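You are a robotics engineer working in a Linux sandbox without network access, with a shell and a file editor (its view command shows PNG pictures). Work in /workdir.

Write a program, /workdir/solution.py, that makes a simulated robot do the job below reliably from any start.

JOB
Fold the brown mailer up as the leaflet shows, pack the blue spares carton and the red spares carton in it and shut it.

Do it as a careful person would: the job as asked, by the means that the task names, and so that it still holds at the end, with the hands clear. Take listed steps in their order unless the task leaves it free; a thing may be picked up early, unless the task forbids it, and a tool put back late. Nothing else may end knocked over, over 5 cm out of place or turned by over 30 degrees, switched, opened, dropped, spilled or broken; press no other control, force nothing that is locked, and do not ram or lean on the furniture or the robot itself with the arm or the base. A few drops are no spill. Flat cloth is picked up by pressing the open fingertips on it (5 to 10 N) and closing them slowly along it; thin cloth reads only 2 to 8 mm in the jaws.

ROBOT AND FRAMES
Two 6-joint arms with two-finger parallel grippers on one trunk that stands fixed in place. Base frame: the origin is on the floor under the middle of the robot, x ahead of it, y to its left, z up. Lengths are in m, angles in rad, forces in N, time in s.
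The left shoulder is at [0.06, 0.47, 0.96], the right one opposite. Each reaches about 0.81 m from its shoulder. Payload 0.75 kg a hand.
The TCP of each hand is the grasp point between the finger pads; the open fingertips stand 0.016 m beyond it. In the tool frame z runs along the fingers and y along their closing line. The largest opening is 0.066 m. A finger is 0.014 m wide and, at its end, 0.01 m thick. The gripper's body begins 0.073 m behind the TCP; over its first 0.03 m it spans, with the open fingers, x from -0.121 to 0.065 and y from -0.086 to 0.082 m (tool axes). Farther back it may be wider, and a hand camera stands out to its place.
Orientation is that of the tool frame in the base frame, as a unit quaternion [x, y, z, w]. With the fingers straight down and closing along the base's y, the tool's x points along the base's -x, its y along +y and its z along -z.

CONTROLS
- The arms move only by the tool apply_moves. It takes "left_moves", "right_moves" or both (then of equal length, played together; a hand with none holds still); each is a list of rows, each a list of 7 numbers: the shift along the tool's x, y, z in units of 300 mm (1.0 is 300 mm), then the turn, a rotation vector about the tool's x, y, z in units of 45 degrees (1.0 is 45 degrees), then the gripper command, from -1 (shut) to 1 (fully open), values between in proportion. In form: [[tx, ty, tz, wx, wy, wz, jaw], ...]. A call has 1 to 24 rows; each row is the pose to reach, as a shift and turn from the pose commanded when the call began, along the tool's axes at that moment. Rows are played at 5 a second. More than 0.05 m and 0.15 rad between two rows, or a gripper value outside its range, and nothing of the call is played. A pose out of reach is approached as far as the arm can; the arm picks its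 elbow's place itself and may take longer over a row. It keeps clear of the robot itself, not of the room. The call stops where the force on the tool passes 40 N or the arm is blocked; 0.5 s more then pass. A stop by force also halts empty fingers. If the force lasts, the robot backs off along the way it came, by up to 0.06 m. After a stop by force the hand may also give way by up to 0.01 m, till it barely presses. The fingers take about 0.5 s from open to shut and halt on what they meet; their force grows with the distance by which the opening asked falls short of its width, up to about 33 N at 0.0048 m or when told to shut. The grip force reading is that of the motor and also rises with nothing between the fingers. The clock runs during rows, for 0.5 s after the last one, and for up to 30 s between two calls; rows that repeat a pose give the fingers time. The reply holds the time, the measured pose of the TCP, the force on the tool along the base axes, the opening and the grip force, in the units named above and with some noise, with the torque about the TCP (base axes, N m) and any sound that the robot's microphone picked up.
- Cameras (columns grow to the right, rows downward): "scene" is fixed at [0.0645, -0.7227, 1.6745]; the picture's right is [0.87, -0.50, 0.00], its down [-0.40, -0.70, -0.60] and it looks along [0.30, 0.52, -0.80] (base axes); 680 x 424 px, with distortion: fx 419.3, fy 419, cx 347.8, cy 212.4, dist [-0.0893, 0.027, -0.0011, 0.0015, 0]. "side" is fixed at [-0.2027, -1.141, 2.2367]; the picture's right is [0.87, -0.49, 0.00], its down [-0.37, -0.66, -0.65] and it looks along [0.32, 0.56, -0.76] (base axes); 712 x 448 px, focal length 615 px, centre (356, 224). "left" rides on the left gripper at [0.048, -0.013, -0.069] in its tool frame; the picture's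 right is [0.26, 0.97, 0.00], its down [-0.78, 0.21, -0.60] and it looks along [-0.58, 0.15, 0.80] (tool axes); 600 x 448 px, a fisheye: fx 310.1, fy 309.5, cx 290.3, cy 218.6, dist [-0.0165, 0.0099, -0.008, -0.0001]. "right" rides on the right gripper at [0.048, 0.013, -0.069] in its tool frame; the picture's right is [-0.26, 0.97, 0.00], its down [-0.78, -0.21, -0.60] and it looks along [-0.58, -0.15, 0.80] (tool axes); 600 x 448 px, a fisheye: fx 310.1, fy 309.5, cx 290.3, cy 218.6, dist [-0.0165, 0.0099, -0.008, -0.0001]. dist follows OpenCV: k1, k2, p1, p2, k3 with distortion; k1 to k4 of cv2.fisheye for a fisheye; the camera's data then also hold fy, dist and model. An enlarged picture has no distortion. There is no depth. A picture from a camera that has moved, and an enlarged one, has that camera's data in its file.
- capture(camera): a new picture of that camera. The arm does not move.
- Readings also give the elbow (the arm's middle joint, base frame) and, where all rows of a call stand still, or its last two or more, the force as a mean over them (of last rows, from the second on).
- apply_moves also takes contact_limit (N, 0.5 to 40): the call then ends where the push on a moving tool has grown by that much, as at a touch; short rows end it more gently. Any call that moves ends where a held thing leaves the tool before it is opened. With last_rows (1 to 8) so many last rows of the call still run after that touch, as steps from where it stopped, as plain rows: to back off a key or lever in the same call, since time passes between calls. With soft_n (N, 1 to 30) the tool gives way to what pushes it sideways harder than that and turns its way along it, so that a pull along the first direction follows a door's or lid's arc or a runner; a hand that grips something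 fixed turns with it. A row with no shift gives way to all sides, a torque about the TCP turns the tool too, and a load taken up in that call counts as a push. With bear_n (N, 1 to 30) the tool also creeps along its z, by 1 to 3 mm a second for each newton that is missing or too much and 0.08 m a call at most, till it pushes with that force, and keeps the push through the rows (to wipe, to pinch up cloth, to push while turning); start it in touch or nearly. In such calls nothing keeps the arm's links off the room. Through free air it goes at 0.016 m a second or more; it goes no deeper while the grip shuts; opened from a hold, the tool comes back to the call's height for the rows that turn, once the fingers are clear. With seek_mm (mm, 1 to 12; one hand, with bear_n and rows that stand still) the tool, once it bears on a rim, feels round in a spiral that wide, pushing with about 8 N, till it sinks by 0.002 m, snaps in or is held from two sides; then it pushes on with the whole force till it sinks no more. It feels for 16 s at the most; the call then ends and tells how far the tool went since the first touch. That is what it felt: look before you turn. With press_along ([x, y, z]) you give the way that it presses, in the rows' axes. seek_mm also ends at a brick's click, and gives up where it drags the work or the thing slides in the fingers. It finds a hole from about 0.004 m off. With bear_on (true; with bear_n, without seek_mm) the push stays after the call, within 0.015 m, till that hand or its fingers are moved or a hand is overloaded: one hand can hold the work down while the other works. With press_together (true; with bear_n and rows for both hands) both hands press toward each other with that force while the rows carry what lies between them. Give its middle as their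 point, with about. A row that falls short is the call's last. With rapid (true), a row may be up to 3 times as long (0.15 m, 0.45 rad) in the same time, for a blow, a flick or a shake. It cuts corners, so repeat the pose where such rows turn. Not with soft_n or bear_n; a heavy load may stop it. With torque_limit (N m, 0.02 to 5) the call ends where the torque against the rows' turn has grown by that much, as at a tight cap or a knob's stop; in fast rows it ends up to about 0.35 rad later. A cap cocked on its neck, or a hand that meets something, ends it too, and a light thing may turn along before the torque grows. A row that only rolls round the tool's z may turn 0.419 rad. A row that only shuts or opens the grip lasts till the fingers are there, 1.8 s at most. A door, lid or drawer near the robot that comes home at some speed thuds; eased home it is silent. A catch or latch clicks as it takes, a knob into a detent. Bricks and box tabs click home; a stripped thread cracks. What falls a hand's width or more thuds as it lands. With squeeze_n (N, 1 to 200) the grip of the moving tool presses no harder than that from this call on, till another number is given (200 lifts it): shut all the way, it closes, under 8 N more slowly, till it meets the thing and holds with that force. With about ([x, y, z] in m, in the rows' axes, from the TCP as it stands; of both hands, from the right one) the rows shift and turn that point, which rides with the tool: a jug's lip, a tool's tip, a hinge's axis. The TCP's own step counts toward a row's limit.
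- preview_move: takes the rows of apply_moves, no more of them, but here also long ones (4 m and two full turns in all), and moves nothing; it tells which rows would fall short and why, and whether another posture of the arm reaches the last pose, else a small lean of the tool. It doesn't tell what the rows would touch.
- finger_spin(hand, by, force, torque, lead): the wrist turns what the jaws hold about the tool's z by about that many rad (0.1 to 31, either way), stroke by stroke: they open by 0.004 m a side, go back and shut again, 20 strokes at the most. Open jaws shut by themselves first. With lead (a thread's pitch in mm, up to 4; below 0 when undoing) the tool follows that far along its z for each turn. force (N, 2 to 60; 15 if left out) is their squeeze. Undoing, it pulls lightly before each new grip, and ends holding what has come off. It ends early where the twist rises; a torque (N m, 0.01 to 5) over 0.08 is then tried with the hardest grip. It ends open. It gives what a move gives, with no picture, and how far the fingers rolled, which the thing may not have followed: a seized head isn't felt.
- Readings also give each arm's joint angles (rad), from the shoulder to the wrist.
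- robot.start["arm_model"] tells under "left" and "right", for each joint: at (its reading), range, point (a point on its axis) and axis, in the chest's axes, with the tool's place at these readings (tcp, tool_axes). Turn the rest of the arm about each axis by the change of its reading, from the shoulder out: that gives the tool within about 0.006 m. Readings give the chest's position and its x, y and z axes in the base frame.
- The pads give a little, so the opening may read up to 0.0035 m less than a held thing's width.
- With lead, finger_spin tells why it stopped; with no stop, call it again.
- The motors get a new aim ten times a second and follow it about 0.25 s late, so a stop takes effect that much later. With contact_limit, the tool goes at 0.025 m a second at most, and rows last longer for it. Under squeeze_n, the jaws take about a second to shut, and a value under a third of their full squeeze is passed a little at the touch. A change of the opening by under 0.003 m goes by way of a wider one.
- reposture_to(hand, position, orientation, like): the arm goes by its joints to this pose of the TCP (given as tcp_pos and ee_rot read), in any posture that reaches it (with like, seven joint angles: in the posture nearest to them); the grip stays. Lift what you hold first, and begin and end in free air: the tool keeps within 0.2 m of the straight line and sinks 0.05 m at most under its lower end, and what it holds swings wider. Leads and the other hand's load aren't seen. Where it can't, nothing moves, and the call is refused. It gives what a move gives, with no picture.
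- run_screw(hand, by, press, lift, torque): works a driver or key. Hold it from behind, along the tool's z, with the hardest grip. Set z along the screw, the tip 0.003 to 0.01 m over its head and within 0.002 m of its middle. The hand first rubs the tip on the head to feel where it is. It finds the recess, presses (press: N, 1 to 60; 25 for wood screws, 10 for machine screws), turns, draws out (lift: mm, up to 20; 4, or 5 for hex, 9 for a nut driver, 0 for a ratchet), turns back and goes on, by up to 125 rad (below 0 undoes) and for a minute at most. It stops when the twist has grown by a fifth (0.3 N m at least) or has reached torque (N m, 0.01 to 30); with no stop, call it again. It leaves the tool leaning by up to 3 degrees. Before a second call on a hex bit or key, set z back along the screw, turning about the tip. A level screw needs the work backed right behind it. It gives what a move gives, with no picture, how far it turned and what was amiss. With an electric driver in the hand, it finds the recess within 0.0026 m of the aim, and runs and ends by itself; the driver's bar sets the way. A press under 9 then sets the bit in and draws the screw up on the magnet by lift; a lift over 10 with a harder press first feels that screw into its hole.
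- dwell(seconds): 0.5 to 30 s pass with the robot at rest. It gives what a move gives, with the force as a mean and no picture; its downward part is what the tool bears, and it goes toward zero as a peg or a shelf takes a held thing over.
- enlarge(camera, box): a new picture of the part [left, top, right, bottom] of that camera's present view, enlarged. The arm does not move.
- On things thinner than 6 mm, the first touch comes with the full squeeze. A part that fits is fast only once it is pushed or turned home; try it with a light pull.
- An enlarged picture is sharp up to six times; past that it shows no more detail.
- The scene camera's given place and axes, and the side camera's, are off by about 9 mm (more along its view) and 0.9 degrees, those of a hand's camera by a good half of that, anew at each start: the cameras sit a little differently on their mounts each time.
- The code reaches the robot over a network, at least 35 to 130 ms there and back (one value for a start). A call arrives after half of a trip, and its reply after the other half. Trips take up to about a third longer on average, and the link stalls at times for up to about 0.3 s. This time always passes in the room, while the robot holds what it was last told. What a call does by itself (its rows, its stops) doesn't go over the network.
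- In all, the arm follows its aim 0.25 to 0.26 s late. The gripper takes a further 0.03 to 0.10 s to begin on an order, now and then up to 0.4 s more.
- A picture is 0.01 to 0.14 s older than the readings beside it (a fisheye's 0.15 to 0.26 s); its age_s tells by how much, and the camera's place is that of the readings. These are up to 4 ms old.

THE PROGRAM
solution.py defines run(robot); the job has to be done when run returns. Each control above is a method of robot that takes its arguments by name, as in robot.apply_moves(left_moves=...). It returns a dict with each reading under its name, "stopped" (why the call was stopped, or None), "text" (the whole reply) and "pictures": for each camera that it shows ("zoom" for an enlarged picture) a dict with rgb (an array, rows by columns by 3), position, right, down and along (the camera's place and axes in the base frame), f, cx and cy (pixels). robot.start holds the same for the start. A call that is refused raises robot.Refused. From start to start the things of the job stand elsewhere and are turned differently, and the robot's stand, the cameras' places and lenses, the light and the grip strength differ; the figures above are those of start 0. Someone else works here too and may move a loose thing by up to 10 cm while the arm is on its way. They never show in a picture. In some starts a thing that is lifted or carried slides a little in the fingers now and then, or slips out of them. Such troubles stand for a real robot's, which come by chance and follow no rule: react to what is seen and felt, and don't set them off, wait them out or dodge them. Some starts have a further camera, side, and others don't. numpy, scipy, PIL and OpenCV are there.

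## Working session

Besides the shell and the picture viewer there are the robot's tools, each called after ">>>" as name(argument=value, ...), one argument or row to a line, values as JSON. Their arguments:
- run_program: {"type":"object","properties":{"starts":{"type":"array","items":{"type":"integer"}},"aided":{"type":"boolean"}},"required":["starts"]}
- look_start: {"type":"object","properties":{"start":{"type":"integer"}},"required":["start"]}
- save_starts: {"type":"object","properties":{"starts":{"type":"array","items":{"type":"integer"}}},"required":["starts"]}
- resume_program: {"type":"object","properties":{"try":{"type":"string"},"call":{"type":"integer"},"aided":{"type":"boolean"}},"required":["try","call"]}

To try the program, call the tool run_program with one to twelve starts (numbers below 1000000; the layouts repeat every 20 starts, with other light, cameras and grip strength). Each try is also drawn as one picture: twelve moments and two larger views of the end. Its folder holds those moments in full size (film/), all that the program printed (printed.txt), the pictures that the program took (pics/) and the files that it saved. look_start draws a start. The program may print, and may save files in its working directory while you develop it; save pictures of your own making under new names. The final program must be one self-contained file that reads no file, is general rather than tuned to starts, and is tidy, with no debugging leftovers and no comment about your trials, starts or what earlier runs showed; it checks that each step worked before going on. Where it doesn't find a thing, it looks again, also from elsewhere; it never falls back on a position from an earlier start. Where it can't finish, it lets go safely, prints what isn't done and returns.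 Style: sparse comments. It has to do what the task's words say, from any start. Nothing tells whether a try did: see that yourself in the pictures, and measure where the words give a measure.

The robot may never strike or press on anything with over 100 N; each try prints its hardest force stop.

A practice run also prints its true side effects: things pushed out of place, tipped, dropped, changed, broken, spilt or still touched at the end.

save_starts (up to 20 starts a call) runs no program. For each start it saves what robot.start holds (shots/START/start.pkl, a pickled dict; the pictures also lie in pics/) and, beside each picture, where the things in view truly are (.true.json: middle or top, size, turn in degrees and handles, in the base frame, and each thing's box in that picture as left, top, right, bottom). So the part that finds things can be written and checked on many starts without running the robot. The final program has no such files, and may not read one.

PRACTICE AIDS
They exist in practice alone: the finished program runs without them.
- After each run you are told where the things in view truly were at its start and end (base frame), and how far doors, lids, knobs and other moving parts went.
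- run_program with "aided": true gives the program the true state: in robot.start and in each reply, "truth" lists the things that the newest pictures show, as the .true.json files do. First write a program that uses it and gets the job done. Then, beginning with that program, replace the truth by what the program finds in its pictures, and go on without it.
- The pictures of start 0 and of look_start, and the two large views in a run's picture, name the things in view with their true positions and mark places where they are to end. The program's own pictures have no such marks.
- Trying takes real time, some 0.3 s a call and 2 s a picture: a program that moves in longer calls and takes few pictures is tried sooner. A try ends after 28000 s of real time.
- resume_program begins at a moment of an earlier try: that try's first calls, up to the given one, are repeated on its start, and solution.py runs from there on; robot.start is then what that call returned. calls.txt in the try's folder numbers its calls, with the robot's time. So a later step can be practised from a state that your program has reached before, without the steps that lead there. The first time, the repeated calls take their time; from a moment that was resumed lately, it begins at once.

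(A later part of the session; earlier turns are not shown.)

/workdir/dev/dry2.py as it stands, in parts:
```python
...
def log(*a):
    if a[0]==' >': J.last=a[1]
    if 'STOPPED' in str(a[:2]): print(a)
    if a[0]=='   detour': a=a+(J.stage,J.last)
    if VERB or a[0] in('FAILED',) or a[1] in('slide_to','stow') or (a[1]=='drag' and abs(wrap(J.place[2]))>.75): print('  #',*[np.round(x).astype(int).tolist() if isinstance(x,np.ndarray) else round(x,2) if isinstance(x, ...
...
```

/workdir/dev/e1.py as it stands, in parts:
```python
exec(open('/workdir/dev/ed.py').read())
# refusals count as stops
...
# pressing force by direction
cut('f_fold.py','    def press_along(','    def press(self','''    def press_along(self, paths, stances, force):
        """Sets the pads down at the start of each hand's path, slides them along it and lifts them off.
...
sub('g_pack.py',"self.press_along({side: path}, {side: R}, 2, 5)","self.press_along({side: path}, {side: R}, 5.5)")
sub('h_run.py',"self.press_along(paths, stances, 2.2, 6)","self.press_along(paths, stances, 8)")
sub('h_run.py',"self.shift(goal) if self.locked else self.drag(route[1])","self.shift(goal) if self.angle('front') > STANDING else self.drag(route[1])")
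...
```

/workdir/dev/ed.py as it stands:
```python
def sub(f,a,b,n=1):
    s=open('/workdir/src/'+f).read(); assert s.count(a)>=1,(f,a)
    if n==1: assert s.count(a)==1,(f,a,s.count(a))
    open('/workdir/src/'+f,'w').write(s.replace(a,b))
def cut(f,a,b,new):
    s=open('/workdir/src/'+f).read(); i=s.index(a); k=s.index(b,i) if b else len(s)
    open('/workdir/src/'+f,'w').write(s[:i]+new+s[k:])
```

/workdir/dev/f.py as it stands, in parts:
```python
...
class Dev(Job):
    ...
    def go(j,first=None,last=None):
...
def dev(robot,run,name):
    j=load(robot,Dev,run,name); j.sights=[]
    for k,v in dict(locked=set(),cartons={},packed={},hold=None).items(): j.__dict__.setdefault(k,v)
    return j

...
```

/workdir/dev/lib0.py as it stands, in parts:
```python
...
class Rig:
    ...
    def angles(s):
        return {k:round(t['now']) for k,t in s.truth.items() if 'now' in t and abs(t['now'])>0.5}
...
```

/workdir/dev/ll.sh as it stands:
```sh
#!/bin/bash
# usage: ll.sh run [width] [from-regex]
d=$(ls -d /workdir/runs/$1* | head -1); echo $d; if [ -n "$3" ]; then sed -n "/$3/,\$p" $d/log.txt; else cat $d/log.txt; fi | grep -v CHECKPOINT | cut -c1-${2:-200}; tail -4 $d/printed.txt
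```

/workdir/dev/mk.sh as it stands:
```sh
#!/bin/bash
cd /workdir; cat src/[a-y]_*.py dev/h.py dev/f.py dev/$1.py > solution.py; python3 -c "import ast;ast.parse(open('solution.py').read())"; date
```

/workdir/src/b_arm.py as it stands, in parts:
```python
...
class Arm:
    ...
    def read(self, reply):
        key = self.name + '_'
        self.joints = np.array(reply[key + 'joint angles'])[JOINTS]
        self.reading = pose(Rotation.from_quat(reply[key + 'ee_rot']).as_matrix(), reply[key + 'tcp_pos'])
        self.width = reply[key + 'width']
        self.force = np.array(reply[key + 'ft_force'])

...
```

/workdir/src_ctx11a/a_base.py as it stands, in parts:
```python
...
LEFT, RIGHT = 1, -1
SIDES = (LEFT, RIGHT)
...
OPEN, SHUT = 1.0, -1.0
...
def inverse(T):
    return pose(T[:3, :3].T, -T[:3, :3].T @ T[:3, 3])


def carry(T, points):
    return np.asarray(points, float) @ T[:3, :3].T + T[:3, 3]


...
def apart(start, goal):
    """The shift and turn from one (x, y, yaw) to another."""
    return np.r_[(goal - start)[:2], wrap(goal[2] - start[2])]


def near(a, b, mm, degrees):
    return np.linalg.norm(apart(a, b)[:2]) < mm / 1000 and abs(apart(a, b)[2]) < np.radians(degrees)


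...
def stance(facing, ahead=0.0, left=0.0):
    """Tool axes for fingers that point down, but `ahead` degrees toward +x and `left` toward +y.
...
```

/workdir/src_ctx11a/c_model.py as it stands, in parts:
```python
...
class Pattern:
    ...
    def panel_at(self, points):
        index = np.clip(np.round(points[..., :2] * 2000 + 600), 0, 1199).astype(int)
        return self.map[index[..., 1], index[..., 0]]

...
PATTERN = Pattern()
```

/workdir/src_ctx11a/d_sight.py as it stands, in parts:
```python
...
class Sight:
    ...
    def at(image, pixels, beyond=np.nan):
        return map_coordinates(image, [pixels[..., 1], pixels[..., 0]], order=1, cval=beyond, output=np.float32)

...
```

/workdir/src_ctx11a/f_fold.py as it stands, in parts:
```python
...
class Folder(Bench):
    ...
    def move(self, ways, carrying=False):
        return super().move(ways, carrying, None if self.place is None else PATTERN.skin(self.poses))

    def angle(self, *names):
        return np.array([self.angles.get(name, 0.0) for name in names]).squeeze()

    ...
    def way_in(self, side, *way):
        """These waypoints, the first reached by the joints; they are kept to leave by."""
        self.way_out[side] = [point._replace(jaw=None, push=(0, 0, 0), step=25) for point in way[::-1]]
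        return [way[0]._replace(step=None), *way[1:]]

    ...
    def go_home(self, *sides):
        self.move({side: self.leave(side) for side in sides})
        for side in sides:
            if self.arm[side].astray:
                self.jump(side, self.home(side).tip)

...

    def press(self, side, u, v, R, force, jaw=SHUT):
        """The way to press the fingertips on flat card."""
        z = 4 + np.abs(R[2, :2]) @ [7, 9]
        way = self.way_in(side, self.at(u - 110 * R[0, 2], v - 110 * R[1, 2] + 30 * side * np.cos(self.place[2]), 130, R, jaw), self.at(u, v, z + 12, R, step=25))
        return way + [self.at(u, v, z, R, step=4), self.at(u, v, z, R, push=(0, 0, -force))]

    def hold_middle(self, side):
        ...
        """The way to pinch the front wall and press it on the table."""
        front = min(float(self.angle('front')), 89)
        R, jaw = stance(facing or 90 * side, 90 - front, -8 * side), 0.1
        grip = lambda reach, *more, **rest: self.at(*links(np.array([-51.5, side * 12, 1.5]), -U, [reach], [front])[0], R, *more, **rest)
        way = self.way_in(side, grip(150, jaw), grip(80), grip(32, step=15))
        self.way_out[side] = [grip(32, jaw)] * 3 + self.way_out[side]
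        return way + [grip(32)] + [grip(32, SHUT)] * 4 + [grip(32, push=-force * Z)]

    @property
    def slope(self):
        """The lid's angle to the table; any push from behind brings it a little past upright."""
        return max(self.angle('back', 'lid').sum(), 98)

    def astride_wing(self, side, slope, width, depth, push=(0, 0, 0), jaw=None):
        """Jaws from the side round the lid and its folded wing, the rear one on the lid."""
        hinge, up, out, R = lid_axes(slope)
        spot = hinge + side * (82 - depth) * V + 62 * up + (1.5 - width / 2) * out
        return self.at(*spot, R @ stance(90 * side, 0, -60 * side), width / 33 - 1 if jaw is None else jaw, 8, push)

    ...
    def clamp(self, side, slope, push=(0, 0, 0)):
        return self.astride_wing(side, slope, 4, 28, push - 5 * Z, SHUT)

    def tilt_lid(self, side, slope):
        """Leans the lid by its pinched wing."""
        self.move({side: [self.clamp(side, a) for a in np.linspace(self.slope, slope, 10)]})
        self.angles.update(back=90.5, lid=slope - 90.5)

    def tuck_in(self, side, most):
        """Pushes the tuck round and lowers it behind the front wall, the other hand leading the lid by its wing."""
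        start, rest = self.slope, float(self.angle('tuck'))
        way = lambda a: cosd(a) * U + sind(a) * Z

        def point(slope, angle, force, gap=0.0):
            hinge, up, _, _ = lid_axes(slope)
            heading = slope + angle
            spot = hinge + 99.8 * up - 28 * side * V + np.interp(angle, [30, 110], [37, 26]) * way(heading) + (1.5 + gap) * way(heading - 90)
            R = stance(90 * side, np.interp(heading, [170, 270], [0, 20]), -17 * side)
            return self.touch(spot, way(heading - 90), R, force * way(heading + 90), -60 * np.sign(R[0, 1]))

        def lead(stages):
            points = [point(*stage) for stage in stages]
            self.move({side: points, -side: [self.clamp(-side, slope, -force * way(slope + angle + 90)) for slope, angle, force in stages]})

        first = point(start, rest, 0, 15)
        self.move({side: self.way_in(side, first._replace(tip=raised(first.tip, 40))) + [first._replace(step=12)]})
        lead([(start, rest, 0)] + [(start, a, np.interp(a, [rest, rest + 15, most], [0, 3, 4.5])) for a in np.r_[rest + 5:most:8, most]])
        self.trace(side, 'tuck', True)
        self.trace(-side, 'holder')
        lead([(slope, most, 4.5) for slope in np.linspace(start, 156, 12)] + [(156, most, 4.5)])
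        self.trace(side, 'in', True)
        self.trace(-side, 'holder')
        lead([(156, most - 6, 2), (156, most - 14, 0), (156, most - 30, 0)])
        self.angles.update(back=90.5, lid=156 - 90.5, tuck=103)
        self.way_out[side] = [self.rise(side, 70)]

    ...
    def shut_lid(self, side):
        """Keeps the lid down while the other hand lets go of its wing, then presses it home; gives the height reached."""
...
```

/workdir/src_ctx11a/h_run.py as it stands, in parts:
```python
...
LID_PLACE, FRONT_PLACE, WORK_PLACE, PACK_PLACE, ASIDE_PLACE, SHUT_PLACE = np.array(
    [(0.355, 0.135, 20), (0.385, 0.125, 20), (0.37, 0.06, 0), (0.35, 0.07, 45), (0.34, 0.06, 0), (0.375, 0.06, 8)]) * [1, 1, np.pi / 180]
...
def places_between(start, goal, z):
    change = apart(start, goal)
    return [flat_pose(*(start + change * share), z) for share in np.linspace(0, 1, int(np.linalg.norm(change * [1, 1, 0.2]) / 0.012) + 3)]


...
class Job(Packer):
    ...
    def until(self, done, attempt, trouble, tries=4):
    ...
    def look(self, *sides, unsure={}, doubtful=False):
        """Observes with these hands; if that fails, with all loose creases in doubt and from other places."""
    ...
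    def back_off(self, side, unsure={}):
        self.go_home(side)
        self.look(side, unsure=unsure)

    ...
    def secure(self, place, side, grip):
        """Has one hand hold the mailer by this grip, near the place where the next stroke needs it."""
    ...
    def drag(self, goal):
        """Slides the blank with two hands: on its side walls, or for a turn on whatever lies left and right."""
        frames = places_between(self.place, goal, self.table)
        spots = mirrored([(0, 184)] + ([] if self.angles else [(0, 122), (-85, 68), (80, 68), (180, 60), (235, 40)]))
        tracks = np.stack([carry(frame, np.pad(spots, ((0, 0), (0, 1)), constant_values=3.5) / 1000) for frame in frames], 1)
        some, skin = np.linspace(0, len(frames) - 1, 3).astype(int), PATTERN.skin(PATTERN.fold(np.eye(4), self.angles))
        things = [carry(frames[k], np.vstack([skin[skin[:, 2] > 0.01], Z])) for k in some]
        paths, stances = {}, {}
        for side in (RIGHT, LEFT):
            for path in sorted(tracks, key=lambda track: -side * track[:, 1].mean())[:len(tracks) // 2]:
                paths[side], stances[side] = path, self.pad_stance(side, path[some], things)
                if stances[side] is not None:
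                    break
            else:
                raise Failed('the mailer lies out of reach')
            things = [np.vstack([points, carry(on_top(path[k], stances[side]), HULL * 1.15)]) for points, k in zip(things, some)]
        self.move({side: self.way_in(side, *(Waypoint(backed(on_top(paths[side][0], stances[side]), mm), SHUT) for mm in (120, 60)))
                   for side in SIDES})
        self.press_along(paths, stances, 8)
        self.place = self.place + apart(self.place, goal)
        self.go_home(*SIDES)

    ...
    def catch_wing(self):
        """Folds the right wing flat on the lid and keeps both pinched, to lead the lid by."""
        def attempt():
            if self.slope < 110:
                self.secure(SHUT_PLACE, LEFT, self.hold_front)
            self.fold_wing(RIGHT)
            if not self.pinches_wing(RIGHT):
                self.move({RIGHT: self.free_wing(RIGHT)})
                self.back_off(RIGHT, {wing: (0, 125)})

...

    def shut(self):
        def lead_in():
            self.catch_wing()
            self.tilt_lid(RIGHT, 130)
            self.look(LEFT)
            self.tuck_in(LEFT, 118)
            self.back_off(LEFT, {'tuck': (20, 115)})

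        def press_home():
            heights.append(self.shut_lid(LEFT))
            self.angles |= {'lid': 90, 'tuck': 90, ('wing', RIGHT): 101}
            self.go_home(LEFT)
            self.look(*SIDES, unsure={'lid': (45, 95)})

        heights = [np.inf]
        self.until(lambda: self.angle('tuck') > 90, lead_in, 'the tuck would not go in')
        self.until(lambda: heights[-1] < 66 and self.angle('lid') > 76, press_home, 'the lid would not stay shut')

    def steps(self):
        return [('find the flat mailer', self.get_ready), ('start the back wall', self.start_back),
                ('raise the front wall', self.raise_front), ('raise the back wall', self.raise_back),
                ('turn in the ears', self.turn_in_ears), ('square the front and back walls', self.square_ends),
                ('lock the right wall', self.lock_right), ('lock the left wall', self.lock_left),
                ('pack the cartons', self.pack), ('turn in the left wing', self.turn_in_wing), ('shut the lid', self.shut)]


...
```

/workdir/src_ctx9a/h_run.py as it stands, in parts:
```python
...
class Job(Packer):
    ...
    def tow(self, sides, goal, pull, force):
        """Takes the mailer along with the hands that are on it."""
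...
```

View /workdir/v/m.png

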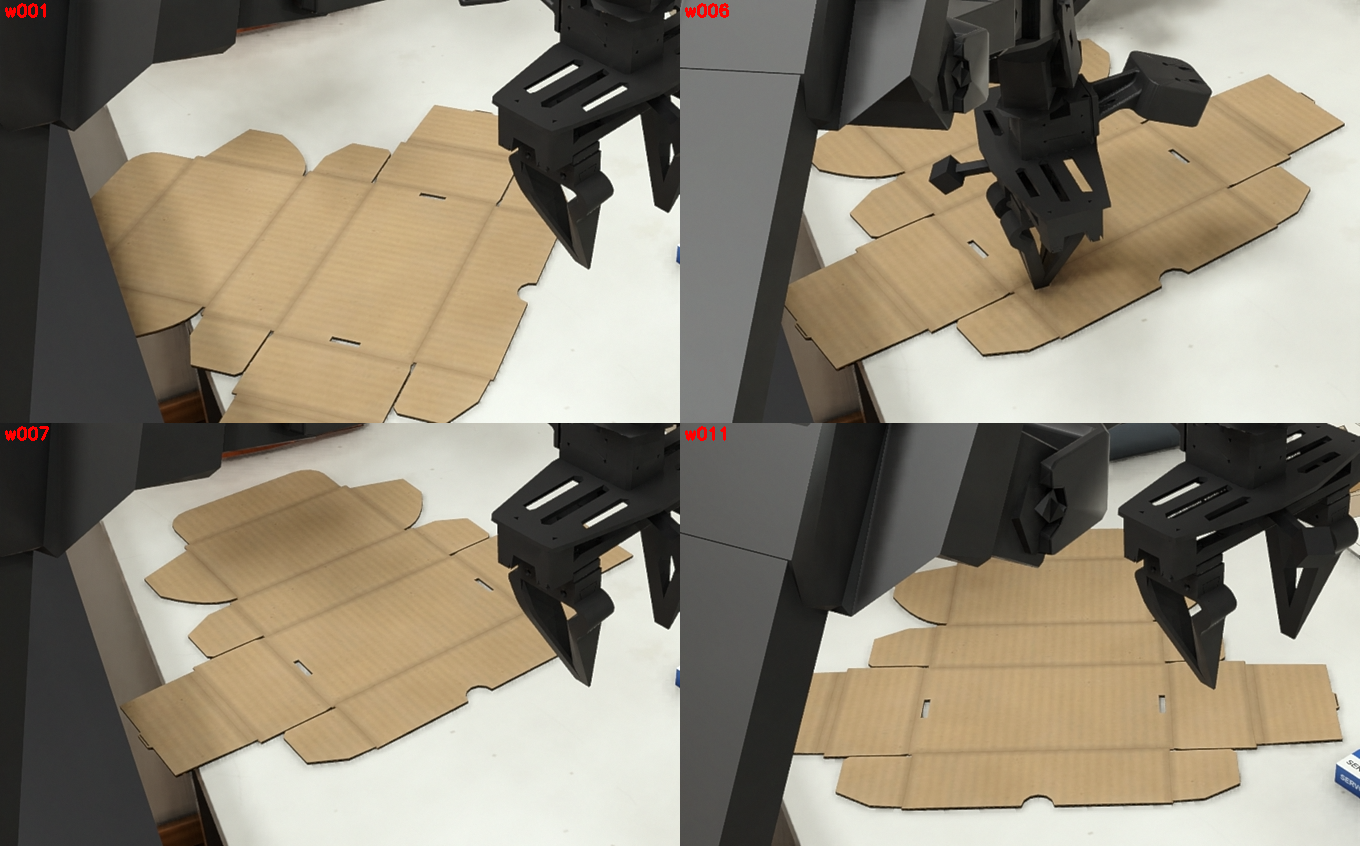

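```bash
cd /workdir; cat > /tmp/e2.py <<'EOF'
exec(open('/workdir/dev/ed.py').read())
sub('h_run.py','''        paths, stances = {}, {}
        for side in (RIGHT, LEFT):
            for path in sorted(tracks, key=lambda track: -side * track[:, 1].mean())[:len(tracks) // 2]:
''','''        paths, stances, lagging = {}, {}, inverse(frames[int(0.6 * len(frames))])
        for side in (RIGHT, LEFT):
            own = sorted(tracks, key=lambda track: -side * track[:, 1].mean())[:len(tracks) // 2]
            for path in sorted(own, key=lambda track: PATTERN.panel_at(carry(lagging, track[-1:]))[0] < 0):
''')
sub('h_run.py','''        """Slides the blank with two hands: on its side walls, or for a turn on whatever lies left and right."""
''','''        """Slides the blank with two hands, on its side walls or whatever lies left and right, where a slipping pad stays on card."""
''')
cut('f_fold.py','''    def tilt_lid(self''','''    def tuck_in(self''','''    def tilt_lid(self, side, slope):
        """Leans the lid by its pinched wing."""
        self.move({side: [self.clamp(side, a) for a in np.linspace(self.slope, slope, 10)]})
        self.angles.update(back=90.5, lid=slope - 90.5)

''')
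cut('h_run.py','''    def shut(self):''','''    def steps(self)''','''    def tow(self, goal):
        """Slides the box by its pinched lid and wing."""
        grip = self.astride_wing(RIGHT, self.slope, 4, 28, -Z, SHUT)
        self.move({RIGHT: [grip._replace(tip=frame @ inverse(self.base) @ grip.tip) for frame in places_between(self.place, goal, self.table)]})
        self.place = self.place + apart(self.place, goal)
        self.move({RIGHT: [self.clamp(RIGHT, self.slope)] * 2})
        self.look(LEFT)

    def shut(self):
        def lead_in():
            self.catch_wing()
            self.tilt_lid(RIGHT, 130)
            self.look(LEFT)
            if not near(self.place, SHUT_PLACE, 18, 7):
                self.tow(SHUT_PLACE)
            self.tuck_in(LEFT, 118)
            self.back_off(LEFT, {'tuck': (-20, 115)})

        def press_home():
            heights.append(self.shut_lid(LEFT))
            self.angles |= {'lid': 90, 'tuck': 90, ('wing', RIGHT): 101}
            self.go_home(LEFT)
            self.look(*SIDES, unsure={'lid': (20, 95), 'tuck': (-20, 115)})

        def attempt():
            press_home() if self.angle('tuck') > 88 and self.angle('lid') > 56 else lead_in()

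        heights = [np.inf]
        self.until(lambda: heights[-1] < 66 and self.angle('lid') > 76, attempt, 'the lid would not stay shut', 7)

''')
EOF
python3 /tmp/e2.py; grep -n 'def panel_at' -A12 src/c_model.py; cat dev/dry2.py; grep -h -A1 '^    holder' runs/06[3-6]*/log.txt | grep '##' | cut -c1-120
```

```text
61:    def panel_at(self, points):
62-        index = np.clip(np.round(points[..., :2] * 2000 + 600), 0, 1199).astype(int)
63-        return self.map[index[..., 1], index[..., 0]]
64-
65-    def fold(self, base, angles):
66-        """The poses of all panels, for the base's pose on the table and the creases' angles."""
67-        poses = {None: base @ pose(p=(0, 0, CARD / 2))}
68-        for name, parent, way, crease, _ in self.panels:
69-            poses[name] = poses[parent]
70-            if angles.get(name):
71-                R = turn(np.array([way[1], -way[0], 0]) * np.radians(angles[name]))
72-                pivot = np.array([*way, 0]) * crease / 1000
73-                poses[name] = poses[parent] @ pose(R, pivot - R @ pivot)
"""dry run of the whole job on saved starts. usage: dry2.py start [v]"""
import sys,json,glob
A=sys.argv[1:]; sys.argv=sys.argv[:1]; __name__='x'
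exec(open('/workdir/dev/dry.py').read())
def truth(s):
    T={}
    for f in glob.glob('/workdir/shots/%d/**/*.true.json'%s,recursive=True):
        d=json.load(open(f)); d=d if isinstance(d,list) else d.get('things',d)
        for t in d: T[t['name']]=t
    return T
def fake(j,n):
    k=n if isinstance(n,str) else n[0]; a=j.angles.get(n,0)
    return {'back':25 if a<16 else 86 if a<50 else 76 if j.angles.get(('back ear',RIGHT),0)<50 or j.last=='fold_ear' else 87,'front':30 if a<16 else 87 if j.last!='fold_ear' else 72,'front ear':96,'back ear':93,'outer':18,'wing':101,'tuck':103,'lid':90}[k]
Dev.fake=fake; Dev.capture=Dev.see=lambda *a:None
VERB='v' in A; _play=play; _log=log
def log(*a):
    if a[0]==' >': J.last=a[1]
    if 'STOPPED' in str(a[:2]): print(a)
    if a[0]=='   detour': a=a+(J.stage,J.last)
    if VERB or a[0] in('FAILED',) or a[1] in('slide_to','stow') or (a[1]=='drag' and abs(wrap(J.place[2]))>.75): print('  #',*[np.round(x).astype(int).tolist() if isinstance(x,np.ndarray) else round(x,2) if isinstance(x,float) else x for x in a if np.ndim(x)<2])
def quiet(j,rows,**o):
    n=max(len(j.arm[s].trace) for s in rows); hh=(999,)
    for k in list(range(0,n,2))+[n-1]:
        cur={s:(j.arm[s].trace[min(k,len(j.arm[s].trace)-1)] if s in rows and j.arm[s].trace else (j.arm[s].q,j.arm[s].jaw)) for s in SIDES}
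        T={s:j.arm[s].forward(cur[s][0]+j.arm[s].offsets) for s in SIDES}
        if np.linalg.norm(T[1][:3,3]-T[-1][:3,3])<.33: hh=min(hh,hh_gap(T[LEFT],cur[LEFT][1],T[RIGHT],cur[RIGHT][1]))
    for s in rows:
        for q,_ in j.arm[s].trace[::2]:
            P=carry(j.arm[s].forward(q+j.arm[s].offsets)@TO_TIP,HULL); m=np.min(P[P[:,2]<.843,0],initial=1)
            if m<.183: print('  BENCH',NAME[s],round(m,3),j.stage,j.last); break
    if hh[0]<15: print('  HH',hh,j.stage,j.last,list(rows))
    for s in rows:
        a=j.arm[s]; a.sent=rows[s][-1][0] if rows[s][-1] else a.sent; a.joints=a.q.copy(); a.reading=a.forward(a.q); a.width=(a.jaw+1)*.033; a.trace=[]
    return True
def play2(j,rows,*aa,**o):
    r=(_play if VERB and (len(A)<3 or j.stage in A[2:]) else quiet)(j,rows)
    for s in rows:
        if j.arm[s].jaw==SHUT: j.arm[s].width=.005 if j.last!='stow' else .037
    if j.last=='pinch_side': j.clicks+=1
    return r
Hands.play=play2; play=play2
_stow=Dev.stow
def stow(j,c,h,v):
    _stow(j,c,h,v); j.packed[c]=np.r_[-.01,v/1000,0]; del j.cartons[c]
Dev.stow=stow
LASTQ=[None]; _solve=Arm.solve
def solve(a,tip,q):
    r=_solve(a,tip,q); LASTQ[0]=(a.name,tip[:3,3].round(3).tolist(),np.degrees(r[0]).round().astype(int).tolist(),round(r[1],4)); return r
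Arm.solve=solve
def _tr(j,side,tag,pic=False):
    if 'STOPPED' in tag: print('  STOPPED',j.stage,j.last,LASTQ[0]); raise Failed(tag)
Dev.trace=_tr
_ps=Folder.pad_stance
def pad_stance(j,side,path,*a):
    R=_ps(j,side,path,*a)
    if R is not None and len(path)==3 and 'p' in A: print('     pad',NAME[side],path[[0,-1],:2].round(2).tolist(),'facing %d lean %d'%(np.degrees(np.arctan2(-R[1,0],-R[0,0])),np.degrees(np.arcsin(-R[2,0]))))
    return R
Folder.pad_stance=pad_stance
def main(s,moved=None):
    global J
    T=truth(s); Fake.start=pickle.load(open('/workdir/shots/%d/start.pkl'%s,'rb')); J=j=Dev(Spy(Fake())); j.last=''; j.stage='get_ready'
    for c in CARTONS: t=T[c+' spares carton']; TRUE[c]=np.r_[t['centre'][:2],np.radians(t['yaw'])]
    M=T['brown mailer']; j.place=np.r_[M['centre'][:2],wrap(np.radians(M['yaw']+90))]
    j.find_blank=j.calibrate=lambda:None; print('start',s,j.place.round(2),*[TRUE[c].round(2) for c in CARTONS])
    for _,st in j.steps():
        j.stage=st.__name__
        if VERB: print('==',j.stage)
        try: st()
        except Failed as e:
            import traceback; tb=traceback.extract_tb(e.__traceback__)
            print('  FAILED',j.stage,j.last,e,[(t.name,t.lineno) for t in tb if t.name not in('main','g','until','attempt')][-6:],LASTQ[0]); break
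for s in (range(20) if A[0]=='all' else [int(x) for x in A[0].split(',')]): main(s)
## o125 471 OK 0.78 at [369, 68, 3] moved [3, 5, -2]  err -2 4 0 B=91 F=104(89) Lid=66 T=101(104) lW=100 rW=173
## o119 448 OK 0.70 at [382, 65, 4] moved [3, 5, -3]  err 2 2 0 B=92 Lid=68 T=99(103) lW=106 rW=173
## o116 437 OK 0.69 at [377, 76, 1] moved [7, 8, -6]  err -1 -1 -1 B=92 Lid=68 T=100 lW=101 rW=173
## o113 421 OK 0.69 at [381, 75, -1] moved [7, 7, -6]  err 4 -2 -1 B=93 Lid=68 T=100 lW=102 rW=172
## o117 436 OK 0.72 at [379, 73, 2] moved [5, 6, -5]  err 2 -1 -0 B=92 Lid=68 T=100 lW=106(99) rW=172
## o123 453 OK 0.77 at [380, 70, 0] moved [5, 6, -5]  err 2 -1 1 B=91 Lid=67 T=100 lW=104(100) rW=173
## o127 465 OK 0.73 at [380, 74, 363] moved [3, 8, -2]  err -2 4 0 B=91 Lid=67 T=99(103) lW=106(100) rW=172
## o123 442 OK 0.76 at [379, 68, 3] moved [2, 7, -3]  err 2 2 1 B=91 Lid=66 T=99(103) lW=106(100) rW=172
## o139 503 OK 0.74 at [379, 68, 0] moved [5, 5, -6]  err 1 -4 -0 B=91 Lid=67 T=100 lW=105(100) rW=173
## o104 399 OK 0.70 at [381, 69, 1] moved [8, 4, -5]  B=91 Lid=69 T=43 lW=102 rW=172
## o108 414 OK 0.71 at [396, 80, -14] moved [11, 2, -9]  B=92 Lid=68 T=53 lW=97 rW=172
## o105 404 OK 0.74 at [382, 72, 0] moved [5, 7, -4]  B=92 Lid=66 T=100 lW=103 rW=172
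## o144 534 OK 0.73 at [375, 70, 363] moved [4, 4, -4]  B=92 Lid=67 T=101 lW=101 rW=173
## o106 407 OK 0.72 at [378, 70, 362] moved [4, 5, -5]  B=92 Lid=68 T=100 lW=101 rW=173
## o117 436 OK 0.76 at [377, 75, 2] moved [5, 9, -4]  B=92 Lid=66 T=101 lW=102 rW=172
## o116 441 OK 0.83 at [354, 73, 4] moved [-15, 11, -1]  B=91 Lid=70 T=13 lW=107 rW=172
## o120 456 OK 0.66 at [340, 91, -1] moved [-14, 11, -3]  B=91 Lid=72 T=109 lW=104 rW=172
```

```bash
cd /workdir; cat > dev/y2.py <<'EOF'
def run(robot):
    j=dev(robot,'066_start205','shut'); n=[0]; f=j.tuck_in; t=j.tow
    def tuck_in(*a):
        f(*a); n[0]+=1
        if n[0]==2: j.arm[LEFT].astray=True
    def tow(g): log(' > tow'); t(g)
    j.tuck_in=tuck_in; j.tow=tow
    j.go('shut')
EOF
dev/mk.sh y2; (time python3 dev/dry2.py 6,14,17 p) 2>&1 | grep -E 'pad|FAIL|STOP|real|start|HH|BENCH' | cut -c1-140
```

```text
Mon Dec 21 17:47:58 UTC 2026
start 6 [0.43 0.15 2.53] [ 0.38 -0.14  1.19] [ 0.56 -0.12 -2.36]
     pad right [[0.46, 0.05], [0.36, 0.0]] facing 37 lean 20
     pad left [[0.26, 0.32], [0.46, 0.32]] facing -5 lean 0
     pad right [[0.49, 0.0], [0.37, -0.0]] facing 32 lean 20
     pad left [[0.38, 0.32], [0.56, 0.27]] facing -6 lean 0
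     pad right [[0.5, -0.05], [0.42, -0.04]] facing 13 lean 10
     pad left [[0.29, 0.25], [0.29, 0.31]] facing 0 lean 0
     pad right [[0.42, -0.04], [0.45, -0.05]] facing 2 lean 0
     pad left [[0.29, 0.31], [0.32, 0.3]] facing -3 lean 0
start 14 [0.39 0.08 2.57] [ 0.56 -0.02  2.04] [ 0.55 -0.15  0.21]
     pad right [[0.43, -0.03], [0.36, -0.0]] facing 5 lean 0
     pad left [[0.18, 0.17], [0.38, 0.32]] facing -175 lean 39
     pad right [[0.5, 0.01], [0.37, -0.0]] facing 32 lean 20
     pad left [[0.38, 0.32], [0.56, 0.28]] facing -6 lean 0
     pad right [[0.51, -0.04], [0.42, -0.04]] facing 13 lean 10
     pad left [[0.28, 0.25], [0.29, 0.31]] facing 0 lean 0
     pad right [[0.42, -0.04], [0.45, -0.05]] facing 2 lean 0
     pad left [[0.29, 0.31], [0.32, 0.3]] facing -3 lean 0
start 17 [0.37 0.01 2.39] [ 0.59 -0.1  -1.31] [ 0.67 -0.18  0.59]
     pad right [[0.39, -0.1], [0.34, 0.01]] facing 0 lean 0
     pad left [[0.2, 0.09], [0.38, 0.27]] facing -175 lean 29
     pad right [[0.48, -0.01], [0.35, 0.01]] facing 33 lean 10
     pad left [[0.41, 0.33], [0.58, 0.25]] facing 7 lean 0
     pad right [[0.48, -0.06], [0.42, -0.04]] facing 14 lean 10
     pad left [[0.3, 0.27], [0.29, 0.31]] facing 5 lean 0
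     pad right [[0.42, -0.04], [0.45, -0.05]] facing 2 lean 0
     pad left [[0.29, 0.31], [0.32, 0.3]] facing -3 lean 0
real	1m57.149s
```

>>> resume_program(
  try="066_start205",
  call=368,
  aided=true,
)

```text
start 205: the program ran to its end; ended at 938 s after 44 calls; force stops 0; side effects: none; picture: runs/067_start205/film.png
truly, at the start (base frame, m): brown mailer middle [0.338, 0.092, 0.741], turned -92.0 degrees; blue spares carton middle [0.583, -0.126, 0.748], turned -164.0 degrees; brown mailer inside top [0.342, 0.091, 0.743], turned -92.0 degrees; red spares carton middle [0.487, -0.104, 0.748], turned 35.0 degrees; wing jig middle [0.539, -0.62, 0.763], turned -90.0 degrees; brown mailer front wall middle [0.258, 0.095, 0.741], turned to 0.0 degrees (shut 90.0, open 0.0); brown mailer left front ear middle [0.264, 0.207, 0.741], turned to -0.0 degrees (shut 90.0, open 0.0); brown mailer right front ear middle [0.255, -0.018, 0.741], turned to -0.0 degrees (shut 90.0, open 0.0); brown mailer left outer wall middle [0.343, 0.214, 0.741], turned to -0.0 degrees (shut 90.0, open 0.0); brown mailer back wall middle [0.419, 0.089, 0.741], turned to -0.0 degrees (shut 90.0, open 0.0); brown mailer right outer wall middle [0.334, -0.031, 0.741], turned to -0.0 degrees (shut 90.0, open 0.0); brown mailer left wall top middle [0.344, 0.246, 0.741], turned to -0.0 degrees (shut 90.0, open 0.0); brown mailer left back ear middle [0.422, 0.201, 0.741], turned to 0.0 degrees (shut 90.0, open 0.0); brown mailer right wall top middle [0.333, -0.063, 0.741], turned to -0.0 degrees (shut 90.0, open 0.0); brown mailer left inner wall middle [0.345, 0.278, 0.741], turned to -0.0 degrees (shut 90.0, open 0.0); brown mailer right back ear middle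 [0.413, -0.024, 0.741], turned to 0.0 degrees (shut 90.0, open 0.0)
truly, at the end (base frame, m): brown mailer middle [0.364, 0.075, 0.741], turned -90.0 degrees; blue spares carton middle [0.354, 0.098, 0.751], turned 180.0 degrees; brown mailer inside top [0.368, 0.075, 0.743], turned -90.0 degrees; red spares carton middle [0.355, 0.034, 0.751], turned 0.0 degrees; brown mailer right wall top middle [0.364, -0.015, 0.8], turned to 79.7 degrees (shut 90.0, open 0.0); brown mailer left inner wall middle [0.364, 0.261, 0.752], turned to -1.2 degrees (shut 90.0, open 0.0); brown mailer left wall top middle [0.364, 0.23, 0.747], turned to 4.9 degrees (shut 90.0, open 0.0); brown mailer left front ear middle [0.331, 0.165, 0.772], turned to 89.1 degrees (shut 90.0, open 0.0); brown mailer left lid wing middle [0.365, 0.153, 0.776], turned to 99.9 degrees (shut 90.0, open 0.0); brown mailer right outer wall middle [0.364, -0.019, 0.771], turned to 89.6 degrees (shut 90.0, open 0.0); brown mailer right front ear middle [0.331, -0.015, 0.772], turned to 89.8 degrees (shut 90.0, open 0.0); brown mailer right inner wall middle [0.364, -0.011, 0.773], turned to 99.5 degrees (shut 90.0, open 0.0); brown mailer right lid wing middle [0.365, -0.002, 0.777], turned to 103.3 degrees (shut 90.0, open 0.0); brown mailer left back ear middle [0.393, 0.163, 0.769], turned to 94.1 degrees (shut 90.0, open 0.0); brown mailer left outer wall middle [0.364, 0.197, 0.744], turned to 5.1 degrees (shut 90.0, open 0.0); brown mailer right back ear middle [0.393, -0.015, 0.769], turned to 89.5 degrees (shut 90.0, open 0.0)
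truly, parts that move: brown mailer front wall turns from 90 (shut) to 0 (open) degrees: 0 at the start, 0 to 146.9 on the way, 82.1 at the end; brown mailer left front ear turns from 90 (shut) to 0 (open) degrees: -0 at the start, -27.9 to 166.5 on the way, 89.1 at the end; brown mailer right front ear turns from 90 (shut) to 0 (open) degrees: -0 at the start, -27.9 to 172 on the way, 89.8 at the end; brown mailer left outer wall turns from 90 (shut) to 0 (open) degrees: -0 at the start, -0.1 to 5.1 on the way, 5.1 at the end; brown mailer back wall turns from 90 (shut) to 0 (open) degrees: -0 at the start, -0 to 144.8 on the way, 91.3 at the end; brown mailer right outer wall turns from 90 (shut) to 0 (open) degrees: -0 at the start, -0.9 to 90.8 on the way, 89.6 at the end; brown mailer left wall top turns from 90 (shut) to 0 (open) degrees: -0 at the start, -0.5 to 4.9 on the way, 4.9 at the end; brown mailer left back ear turns from 90 (shut) to 0 (open) degrees: 0 at the start, -19 to 164 on the way, 94.1 at the end
```

```bash
cd /workdir; dev/ll.sh 067 190 | head -50
```

```text
/workdir/runs/067_start205
== shut
## o097 373 OK 0.58 at [375, 63, 7] moved [-1, 6, 0]  err -6 -5 0 B=92 lI=98(-1) lO=90(4) lTp=82(4) lW=100
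## o098 377 OK 0.62 at [375, 63, 7] moved [1, 0, 0]  err -5 -5 0 B=88 Lid=7(1) T=-3 lO=90(4) lW=99
 > fold_wing -1
   w099 wing r [48.0, -77.3, 115.3] e [4.3, -3.2, 0.2] w 49.6 g 0.1 B=91 F=88 Lid=3 lBE=94 lFE=89 rBE=90 rFE=90 rI=99 rO=90 rTp=80 rW=113  | box err -5 -5 0.4 tilt 0
   w100 wing flat r [46.6, -60.6, 116.9] e [2.8, -6.6, -4.3] w 5.3 g 14.1 B=91 F=89 Lid=5 lBE=94 lFE=89 rBE=90 rFE=90 rI=100 rO=90 rTp=80 rW=172  | box err -3 -2 1.4 tilt 0
## o101 388 OK 0.57 at [373, 71, 6] moved [-3, 8, -1]  err -6 -4 -1 B=93 Lid=33 lI=98(-1) lW=102 rW=172
 > tuck_in 1 118
   w102 tuck l [11.3, -29.3, 128.4] e [2.6, 2.5, 1.4] w 60.7 g 2.7 B=91 F=89 Lid=35 T=116 lBE=94 lW=100 rBE=90 rFE=90 rI=100 rO=90 rTp=80 rW=172  | box err -2 3 -1.8 tilt 0
    holder r [17.8, -57.9, 105.2] e [3.4, -3.9, -4.4] w 4.4 g 21.2 B=91 F=89 Lid=35 T=116 lBE=94 lW=100 rBE=90 rFE=90 rI=100 rO=90 rTp=80 rW=172  | box err -2 3 -1.8 tilt 0
   w103 in l [-10.0, -27.2, 85.7] e [1.7, 0.5, 1.1] w 61.0 g 2.7 B=91 F=89 Lid=66 T=116 lFE=89 lW=100 rBE=90 rFE=90 rI=100 rO=90 rTp=80 rW=172  | box err -1 3 -4.8 tilt 0
    holder r [-1.7, -57.2, 81.0] e [4.2, -3.2, -3.3] w 4.4 g 20.7 B=91 F=89 Lid=66 T=116 lFE=89 lW=100 rBE=90 rFE=90 rI=100 rO=90 rTp=80 rW=172  | box err -1 3 -4.8 tilt 0
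## o104 399 OK 0.51 at [372, 78, 1] moved [-1, 7, -4]  err 0 -4 -0 B=87(91) F=88(82) Lid=72(66) T=93(98) lW=101 rW=173
 > shut_lid 1
   w105 free l [-16.4, 2.0, 92.0] e [-2.3, -2.0, 0.0] w 0.0 g 16.5 B=91 F=82 Lid=68 T=98 lBE=94 lFE=89 lW=100 rFE=90 rI=100 rO=90 rTp=80 rW=103  | box err -2 -7 -1.4 tilt 0
   w106 down l [-27.6, 6.1, 59.6] e [2.3, 2.2, -1.6] w 0.0 g 16.4 B=91 F=82 Lid=91 T=88 lBE=94 lFE=89 lW=100 rFE=90 rI=100 rO=90 rTp=80 rW=103  | box err -8 -3 -1.4 tilt 0
## o107 412 OK 0.51 at [364, 79, 1] moved [-8, 1, -1]  err 0 -4 -1 B=86 Lid=88 T=78 lI=98(-1) lO=90(5) lTp=82(4) lW=101 rW=101
DONE t 937.1 calls 412
```

```bash
cd /workdir; grep 'CHECKPOINT shut' runs/066_start212/log.txt; cat > dev/y2.py <<'EOF'
def run(robot):
    j=dev(robot,'066_start212','shut'); n=[0]; f=j.tuck_in; t=j.tow
    def tow(g): log(' > tow'); t(g)
    def tuck_in(side,most):
        n[0]+=1
        if n[0]==1: tow(SHUT_PLACE+[.015,.02,-.3])
        f(side,most if n[0]>1 else 60)
    j.tuck_in=tuck_in; j.tow=tow
    j.go('shut')
EOF
dev/mk.sh y2
```

```text
CHECKPOINT shut call 376 t 828.1
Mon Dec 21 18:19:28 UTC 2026
```

```bash
cd /workdir; sed -i 's/066_start212/066_start205/' dev/y2.py; dev/mk.sh y2
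```

```text
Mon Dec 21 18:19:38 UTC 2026
```

>>> resume_program(
  try="066_start205",
  call=368,
  aided=true,
)

```text
start 205: the program ran to its end; ended at 1046 s after 81 calls; force stops 0; side effects: none; picture: runs/068_start205/film.png
truly, at the start (base frame, m): brown mailer middle [0.338, 0.092, 0.741], turned -92.0 degrees; blue spares carton middle [0.583, -0.126, 0.748], turned -164.0 degrees; brown mailer inside top [0.342, 0.091, 0.743], turned -92.0 degrees; red spares carton middle [0.487, -0.104, 0.748], turned 35.0 degrees; wing jig middle [0.539, -0.62, 0.763], turned -90.0 degrees; brown mailer front wall middle [0.258, 0.095, 0.741], turned to 0.0 degrees (shut 90.0, open 0.0); brown mailer left front ear middle [0.264, 0.207, 0.741], turned to -0.0 degrees (shut 90.0, open 0.0); brown mailer right front ear middle [0.255, -0.018, 0.741], turned to -0.0 degrees (shut 90.0, open 0.0); brown mailer left outer wall middle [0.343, 0.214, 0.741], turned to -0.0 degrees (shut 90.0, open 0.0); brown mailer back wall middle [0.419, 0.089, 0.741], turned to -0.0 degrees (shut 90.0, open 0.0); brown mailer right outer wall middle [0.334, -0.031, 0.741], turned to -0.0 degrees (shut 90.0, open 0.0); brown mailer left wall top middle [0.344, 0.246, 0.741], turned to -0.0 degrees (shut 90.0, open 0.0); brown mailer left back ear middle [0.422, 0.201, 0.741], turned to 0.0 degrees (shut 90.0, open 0.0); brown mailer right wall top middle [0.333, -0.063, 0.741], turned to -0.0 degrees (shut 90.0, open 0.0); brown mailer left inner wall middle [0.345, 0.278, 0.741], turned to -0.0 degrees (shut 90.0, open 0.0); brown mailer right back ear middle [0.413, -0.024, 0.741], turned to 0.0 degrees (shut 90.0, open 0.0)
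truly, at the end (base frame, m): brown mailer middle [0.526, -0.047, 0.793], turned -132.0 degrees; brown mailer inside top [0.525, -0.046, 0.797], turned -132.0 degrees; red spares carton middle [0.49, -0.066, 0.769], turned -42.0 degrees; brown mailer right wall top middle [0.422, -0.075, 0.8], turned to 79.6 degrees (shut 90.0, open 0.0); brown mailer right outer wall middle [0.442, -0.097, 0.796], turned to 89.6 degrees (shut 90.0, open 0.0); brown mailer right inner wall middle [0.445, -0.09, 0.796], turned to 99.6 degrees (shut 90.0, open 0.0); brown mailer right lid wing middle [0.417, -0.053, 0.801], turned to 103.2 degrees (shut 90.0, open 0.0); brown mailer left lid wing middle [0.521, 0.063, 0.801], turned to 99.8 degrees (shut 90.0, open 0.0); brown mailer left back ear middle [0.568, 0.035, 0.824], turned to 94.1 degrees (shut 90.0, open 0.0); brown mailer back wall middle [0.509, -0.032, 0.847], turned to 91.3 degrees (shut 90.0, open 0.0); brown mailer lid middle [0.459, 0.013, 0.817], turned to 45.5 degrees (shut 90.0, open 0.0); brown mailer left inner wall middle [0.641, 0.099, 0.794], turned to -1.1 degrees (shut 90.0, open 0.0); brown mailer left wall top middle [0.624, 0.073, 0.793], turned to 5.1 degrees (shut 90.0, open 0.0); brown mailer tuck flap middle [0.421, 0.047, 0.764], turned to 20.0 degrees (shut 90.0, open 0.0); brown mailer left outer wall middle [0.606, 0.046, 0.793], turned to 6.0 degrees (shut 90.0, open 0.0); brown mailer left front ear middle [0.563, 0.041, 0.767], turned to 89.1 degrees (shut 90.0, open 0.0)
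truly, parts that move: brown mailer front wall turns from 90 (shut) to 0 (open) degrees: 0 at the start, 0 to 88.7 on the way, 88.7 at the end; brown mailer left front ear turns from 90 (shut) to 0 (open) degrees: -0 at the start, -0 to 89.1 on the way, 89.1 at the end; brown mailer right front ear turns from 90 (shut) to 0 (open) degrees: -0 at the start, -0 to 89.5 on the way, 89.5 at the end; brown mailer left outer wall turns from 90 (shut) to 0 (open) degrees: -0 at the start, -0 to 6 on the way, 6 at the end; brown mailer back wall turns from 90 (shut) to 0 (open) degrees: -0 at the start, -0 to 91.3 on the way, 91.3 at the end; brown mailer right outer wall turns from 90 (shut) to 0 (open) degrees: -0 at the start, -0 to 89.6 on the way, 89.6 at the end; brown mailer left wall top turns from 90 (shut) to 0 (open) degrees: -0 at the start, -0 to 5.1 on the way, 5.1 at the end; brown mailer left back ear turns from 90 (shut) to 0 (open) degrees: 0 at the start, 0 to 94.2 on the way, 94.1 at the end
FAILED shut the mailer could not be made out
```

```bash
cd /workdir; dev/ll.sh 068 150 | grep -v '^   w\|holder' | head -50
```

```text
/workdir/runs/068_start205
== shut
## o097 373 OK 0.58 at [374, 63, 7] moved [-1, 6, 0]  err -5 -5 0 B=92 lI=98(-1) lO=90(4) lTp=82(4) lW=101
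## o098 377 OK 0.62 at [376, 64, 7] moved [1, 1, 0]  err -6 -6 0 B=88 Lid=7(1) T=-3 lO=90(4) lW=99
 > fold_wing -1
## o101 388 OK 0.57 at [373, 69, 6] moved [-3, 6, 0]  err -6 -4 -0 B=92 Lid=35 lI=98(-1) lW=102 rW=172
 > tow
## o102 392 OK 0.55 at [388, 86, -9] moved [-2, 6, 1]  err -6 -3 -0 B=92 Lid=31 lI=98(-1) lW=99 rW=173
 > tuck_in 1 60
   detour left [332.2, 259.8, 915.6]
   detour left [410.6, 48.8, 965.3]
   detour left [383.6, 53.7, 891.2]
   detour right [396.2, 26.9, 848.0]
## o105 409 OK 0.65 at [390, 105, -12] moved [2, 19, -3]  err -4 -4 0 B=91 Lid=19 T=22 lI=98(-1) lO=90(4) lTp=82(4) lW=99 rW=180(103)
 > shift [375.0, 60.0, 139.6]
## o106 416 BAD 0.36 at [390, 105, -12] moved [0, 0, 0]  err 46 -85 -9 B=91 Lid=19(41) T=22 lI=98(-1) lTp=82(4) lW=99 rW=180(103)
## o107 420 OK 0.51 at [442, 26, -20] moved [52, -79, -8]  err -6 -6 -1 B=93 Lid=40 T=27 lI=98(-1) lTp=82(4) lW=96(99) rW=185(103)
 > shift [375.0, 60.0, 139.6]
## o108 427 BAD 0.11 at [442, 26, -20] moved [0, 0, 0]  err 84 -73 -22 TILT83 B=93 Lid=40(45) T=27(20) lI=98(-1) lO=90(6) lTp=82(5) lW=96(99) rW=185(1
## o109 431 BAD 0.14 at [442, 26, -20] moved [0, 0, 0]  err 84 -73 -22 TILT83 B=93 Lid=40(45) T=27(20) lI=98(-1) lO=90(6) lTp=82(5) lW=96(99) rW=185(1
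## o110 435 BAD 0.31 at [442, 26, -20] moved [0, 0, 0]  err 84 -73 -22 TILT83 B=93 Lid=40(45) T=27 lI=98(-1) lTp=82(5) lW=96(99) rW=185(103)
## o111 439 BAD 0.20 at [442, 26, -20] moved [0, 0, 0]  err 84 -73 -22 TILT83 B=93 Lid=40(45) T=27 lI=98(-1) lTp=82(5) lW=96(99) rW=185(103)
## o112 443 BAD 0.31 at [442, 26, -20] moved [0, 0, 0]  err 84 -73 -22 TILT83 B=93 Lid=40(45) T=27 lI=98(-1) lW=96(99) rW=185(103)
FAILED the mailer could not be made out t 1022.8
   detour left [491.6, 302.0, 1015.8]
   detour right [355.0, -235.4, 1014.8]
FAILED shut the mailer could not be made out
```

```bash
cd /workdir; dev/ll.sh 068 170 | sed -n '8,22p'
```

```text
## o101 388 OK 0.57 at [373, 69, 6] moved [-3, 6, 0]  err -6 -4 -0 B=92 Lid=35 lI=98(-1) lW=102 rW=172
 > tow
## o102 392 OK 0.55 at [388, 86, -9] moved [-2, 6, 1]  err -6 -3 -0 B=92 Lid=31 lI=98(-1) lW=99 rW=173
 > tuck_in 1 60
   detour left [332.2, 259.8, 915.6]
   detour left [410.6, 48.8, 965.3]
   w103 tuck l [0.7, -32.3, 150.6] e [2.8, 1.8, 4.1] w 59.4 g 0.0 B=91 F=88 Lid=33 T=49 lBE=94 lFE=89 lO=4 lW=100 rI=100 rO=90 rTp=80 rW=172  | box err -3 0 0.6 tilt 1
    holder r [17.1, -57.0, 107.4] e [0.3, -3.0, -3.9] w 5.3 g 21.6 B=91 F=88 Lid=33 T=49 lBE=94 lFE=89 lO=4 lW=100 rI=100 rO=90 rTp=80 rW=172  | box err -3 0 0.6 tilt 1
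   w104 STOPPED a pose is out of reach of the right arm l [0.7, -32.3, 150.6] e [38.9, 1.1, 62.0] w 59.4 g 0.0 B=91 F=88 Lid=33 T=49 lBE=94 lFE=89 lO=4 lW=100 rI=100 rO=9
   detour left [383.6, 53.7, 891.2]
   detour right [396.2, 26.9, 848.0]
## o105 409 OK 0.65 at [390, 105, -12] moved [2, 19, -3]  err -4 -4 0 B=91 Lid=19 T=22 lI=98(-1) lO=90(4) lTp=82(4) lW=99 rW=180(103)
 > shift [375.0, 60.0, 139.6]
## o106 416 BAD 0.36 at [390, 105, -12] moved [0, 0, 0]  err 46 -85 -9 B=91 Lid=19(41) T=22 lI=98(-1) lTp=82(4) lW=99 rW=180(103)
## o107 420 OK 0.51 at [442, 26, -20] moved [52, -79, -8]  err -6 -6 -1 B=93 Lid=40 T=27 lI=98(-1) lTp=82(4) lW=96(99) rW=185(103)
```

```bash
cd /workdir; cat > /tmp/e3.py <<'EOF'
exec(open('/workdir/dev/ed.py').read())
sub('f_fold.py','''    def press(self, side, u, v, R, force, jaw=SHUT):
        """The way to press the fingertips on flat card."""
        z = 4 + np.abs(R[2, :2]) @ [7, 9]
        way = self.way_in(side, self.at(u - 110 * R[0, 2], v - 110 * R[1, 2] + 30 * side * np.cos(self.place[2]), 130, R, jaw), self.at(u, v, z + 12, R, step=25))
        return way + [self.at(u, v, z, R, step=4), self.at(u, v, z, R, push=(0, 0, -force))]
''','''    def press(self, side, u, v, R, force, height=0):
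        """The way to press the fingertips on level card."""
        z = height + 4 + np.abs(R[2, :2]) @ [7, 9]
        above = self.at(u - 110 * R[0, 2], v - 110 * R[1, 2] + 30 * side * np.cos(self.place[2]), height + 130, R, SHUT)
        way = self.way_in(side, above, self.at(u, v, z + 12, R, step=25))
        return way + [self.at(u, v, z, R, step=4), self.at(u, v, z, R, push=(0, 0, -force))]
''')
sub('f_fold.py','''    @property
    def slope(self):''','''    def hold_rim(self, side):
        return self.press(side, -22, side * 90, stance(90 * side, 0, -22 * side), 10, 57)

    @property
    def slope(self):''')
sub('h_run.py','''            if self.slope < 110:
                self.secure(SHUT_PLACE, LEFT, self.hold_front)
''','''            if self.slope < 105 and self.angle('tuck') < 15:
                self.secure(SHUT_PLACE, LEFT, self.hold_front)
            else:
                self.secure(self.place, LEFT, self.hold_rim)
''')
EOF
python3 /tmp/e3.py; grep -n 'self.press(' src/*.py; python3 dev/dry2.py 3 | tail -3; dev/mk.sh all
```

```text
src/f_fold.py:113:        return self.press(side, -5, -5, stance(43, 18, 17), 20)
src/f_fold.py:116:        return self.press(side, 32, 0, stance(90, -8, -22), 22)
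src/f_fold.py:119:        return self.press(side, 0, side * 184, stance(90 * side, 0, -14 * side), force)
src/f_fold.py:287:        return self.press(side, -8, side * 31, stance(180, 8, -24 * side), force)
src/f_fold.py:335:        return self.press(side, -22, side * 90, stance(90 * side, 0, -22 * side), 10, 57)
  #  > stow blue -0.61 32
  #  > slide_to red -1 f34/l20 [436, -104]
  #  > stow red 5.83 -32.0
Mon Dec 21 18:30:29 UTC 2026
```

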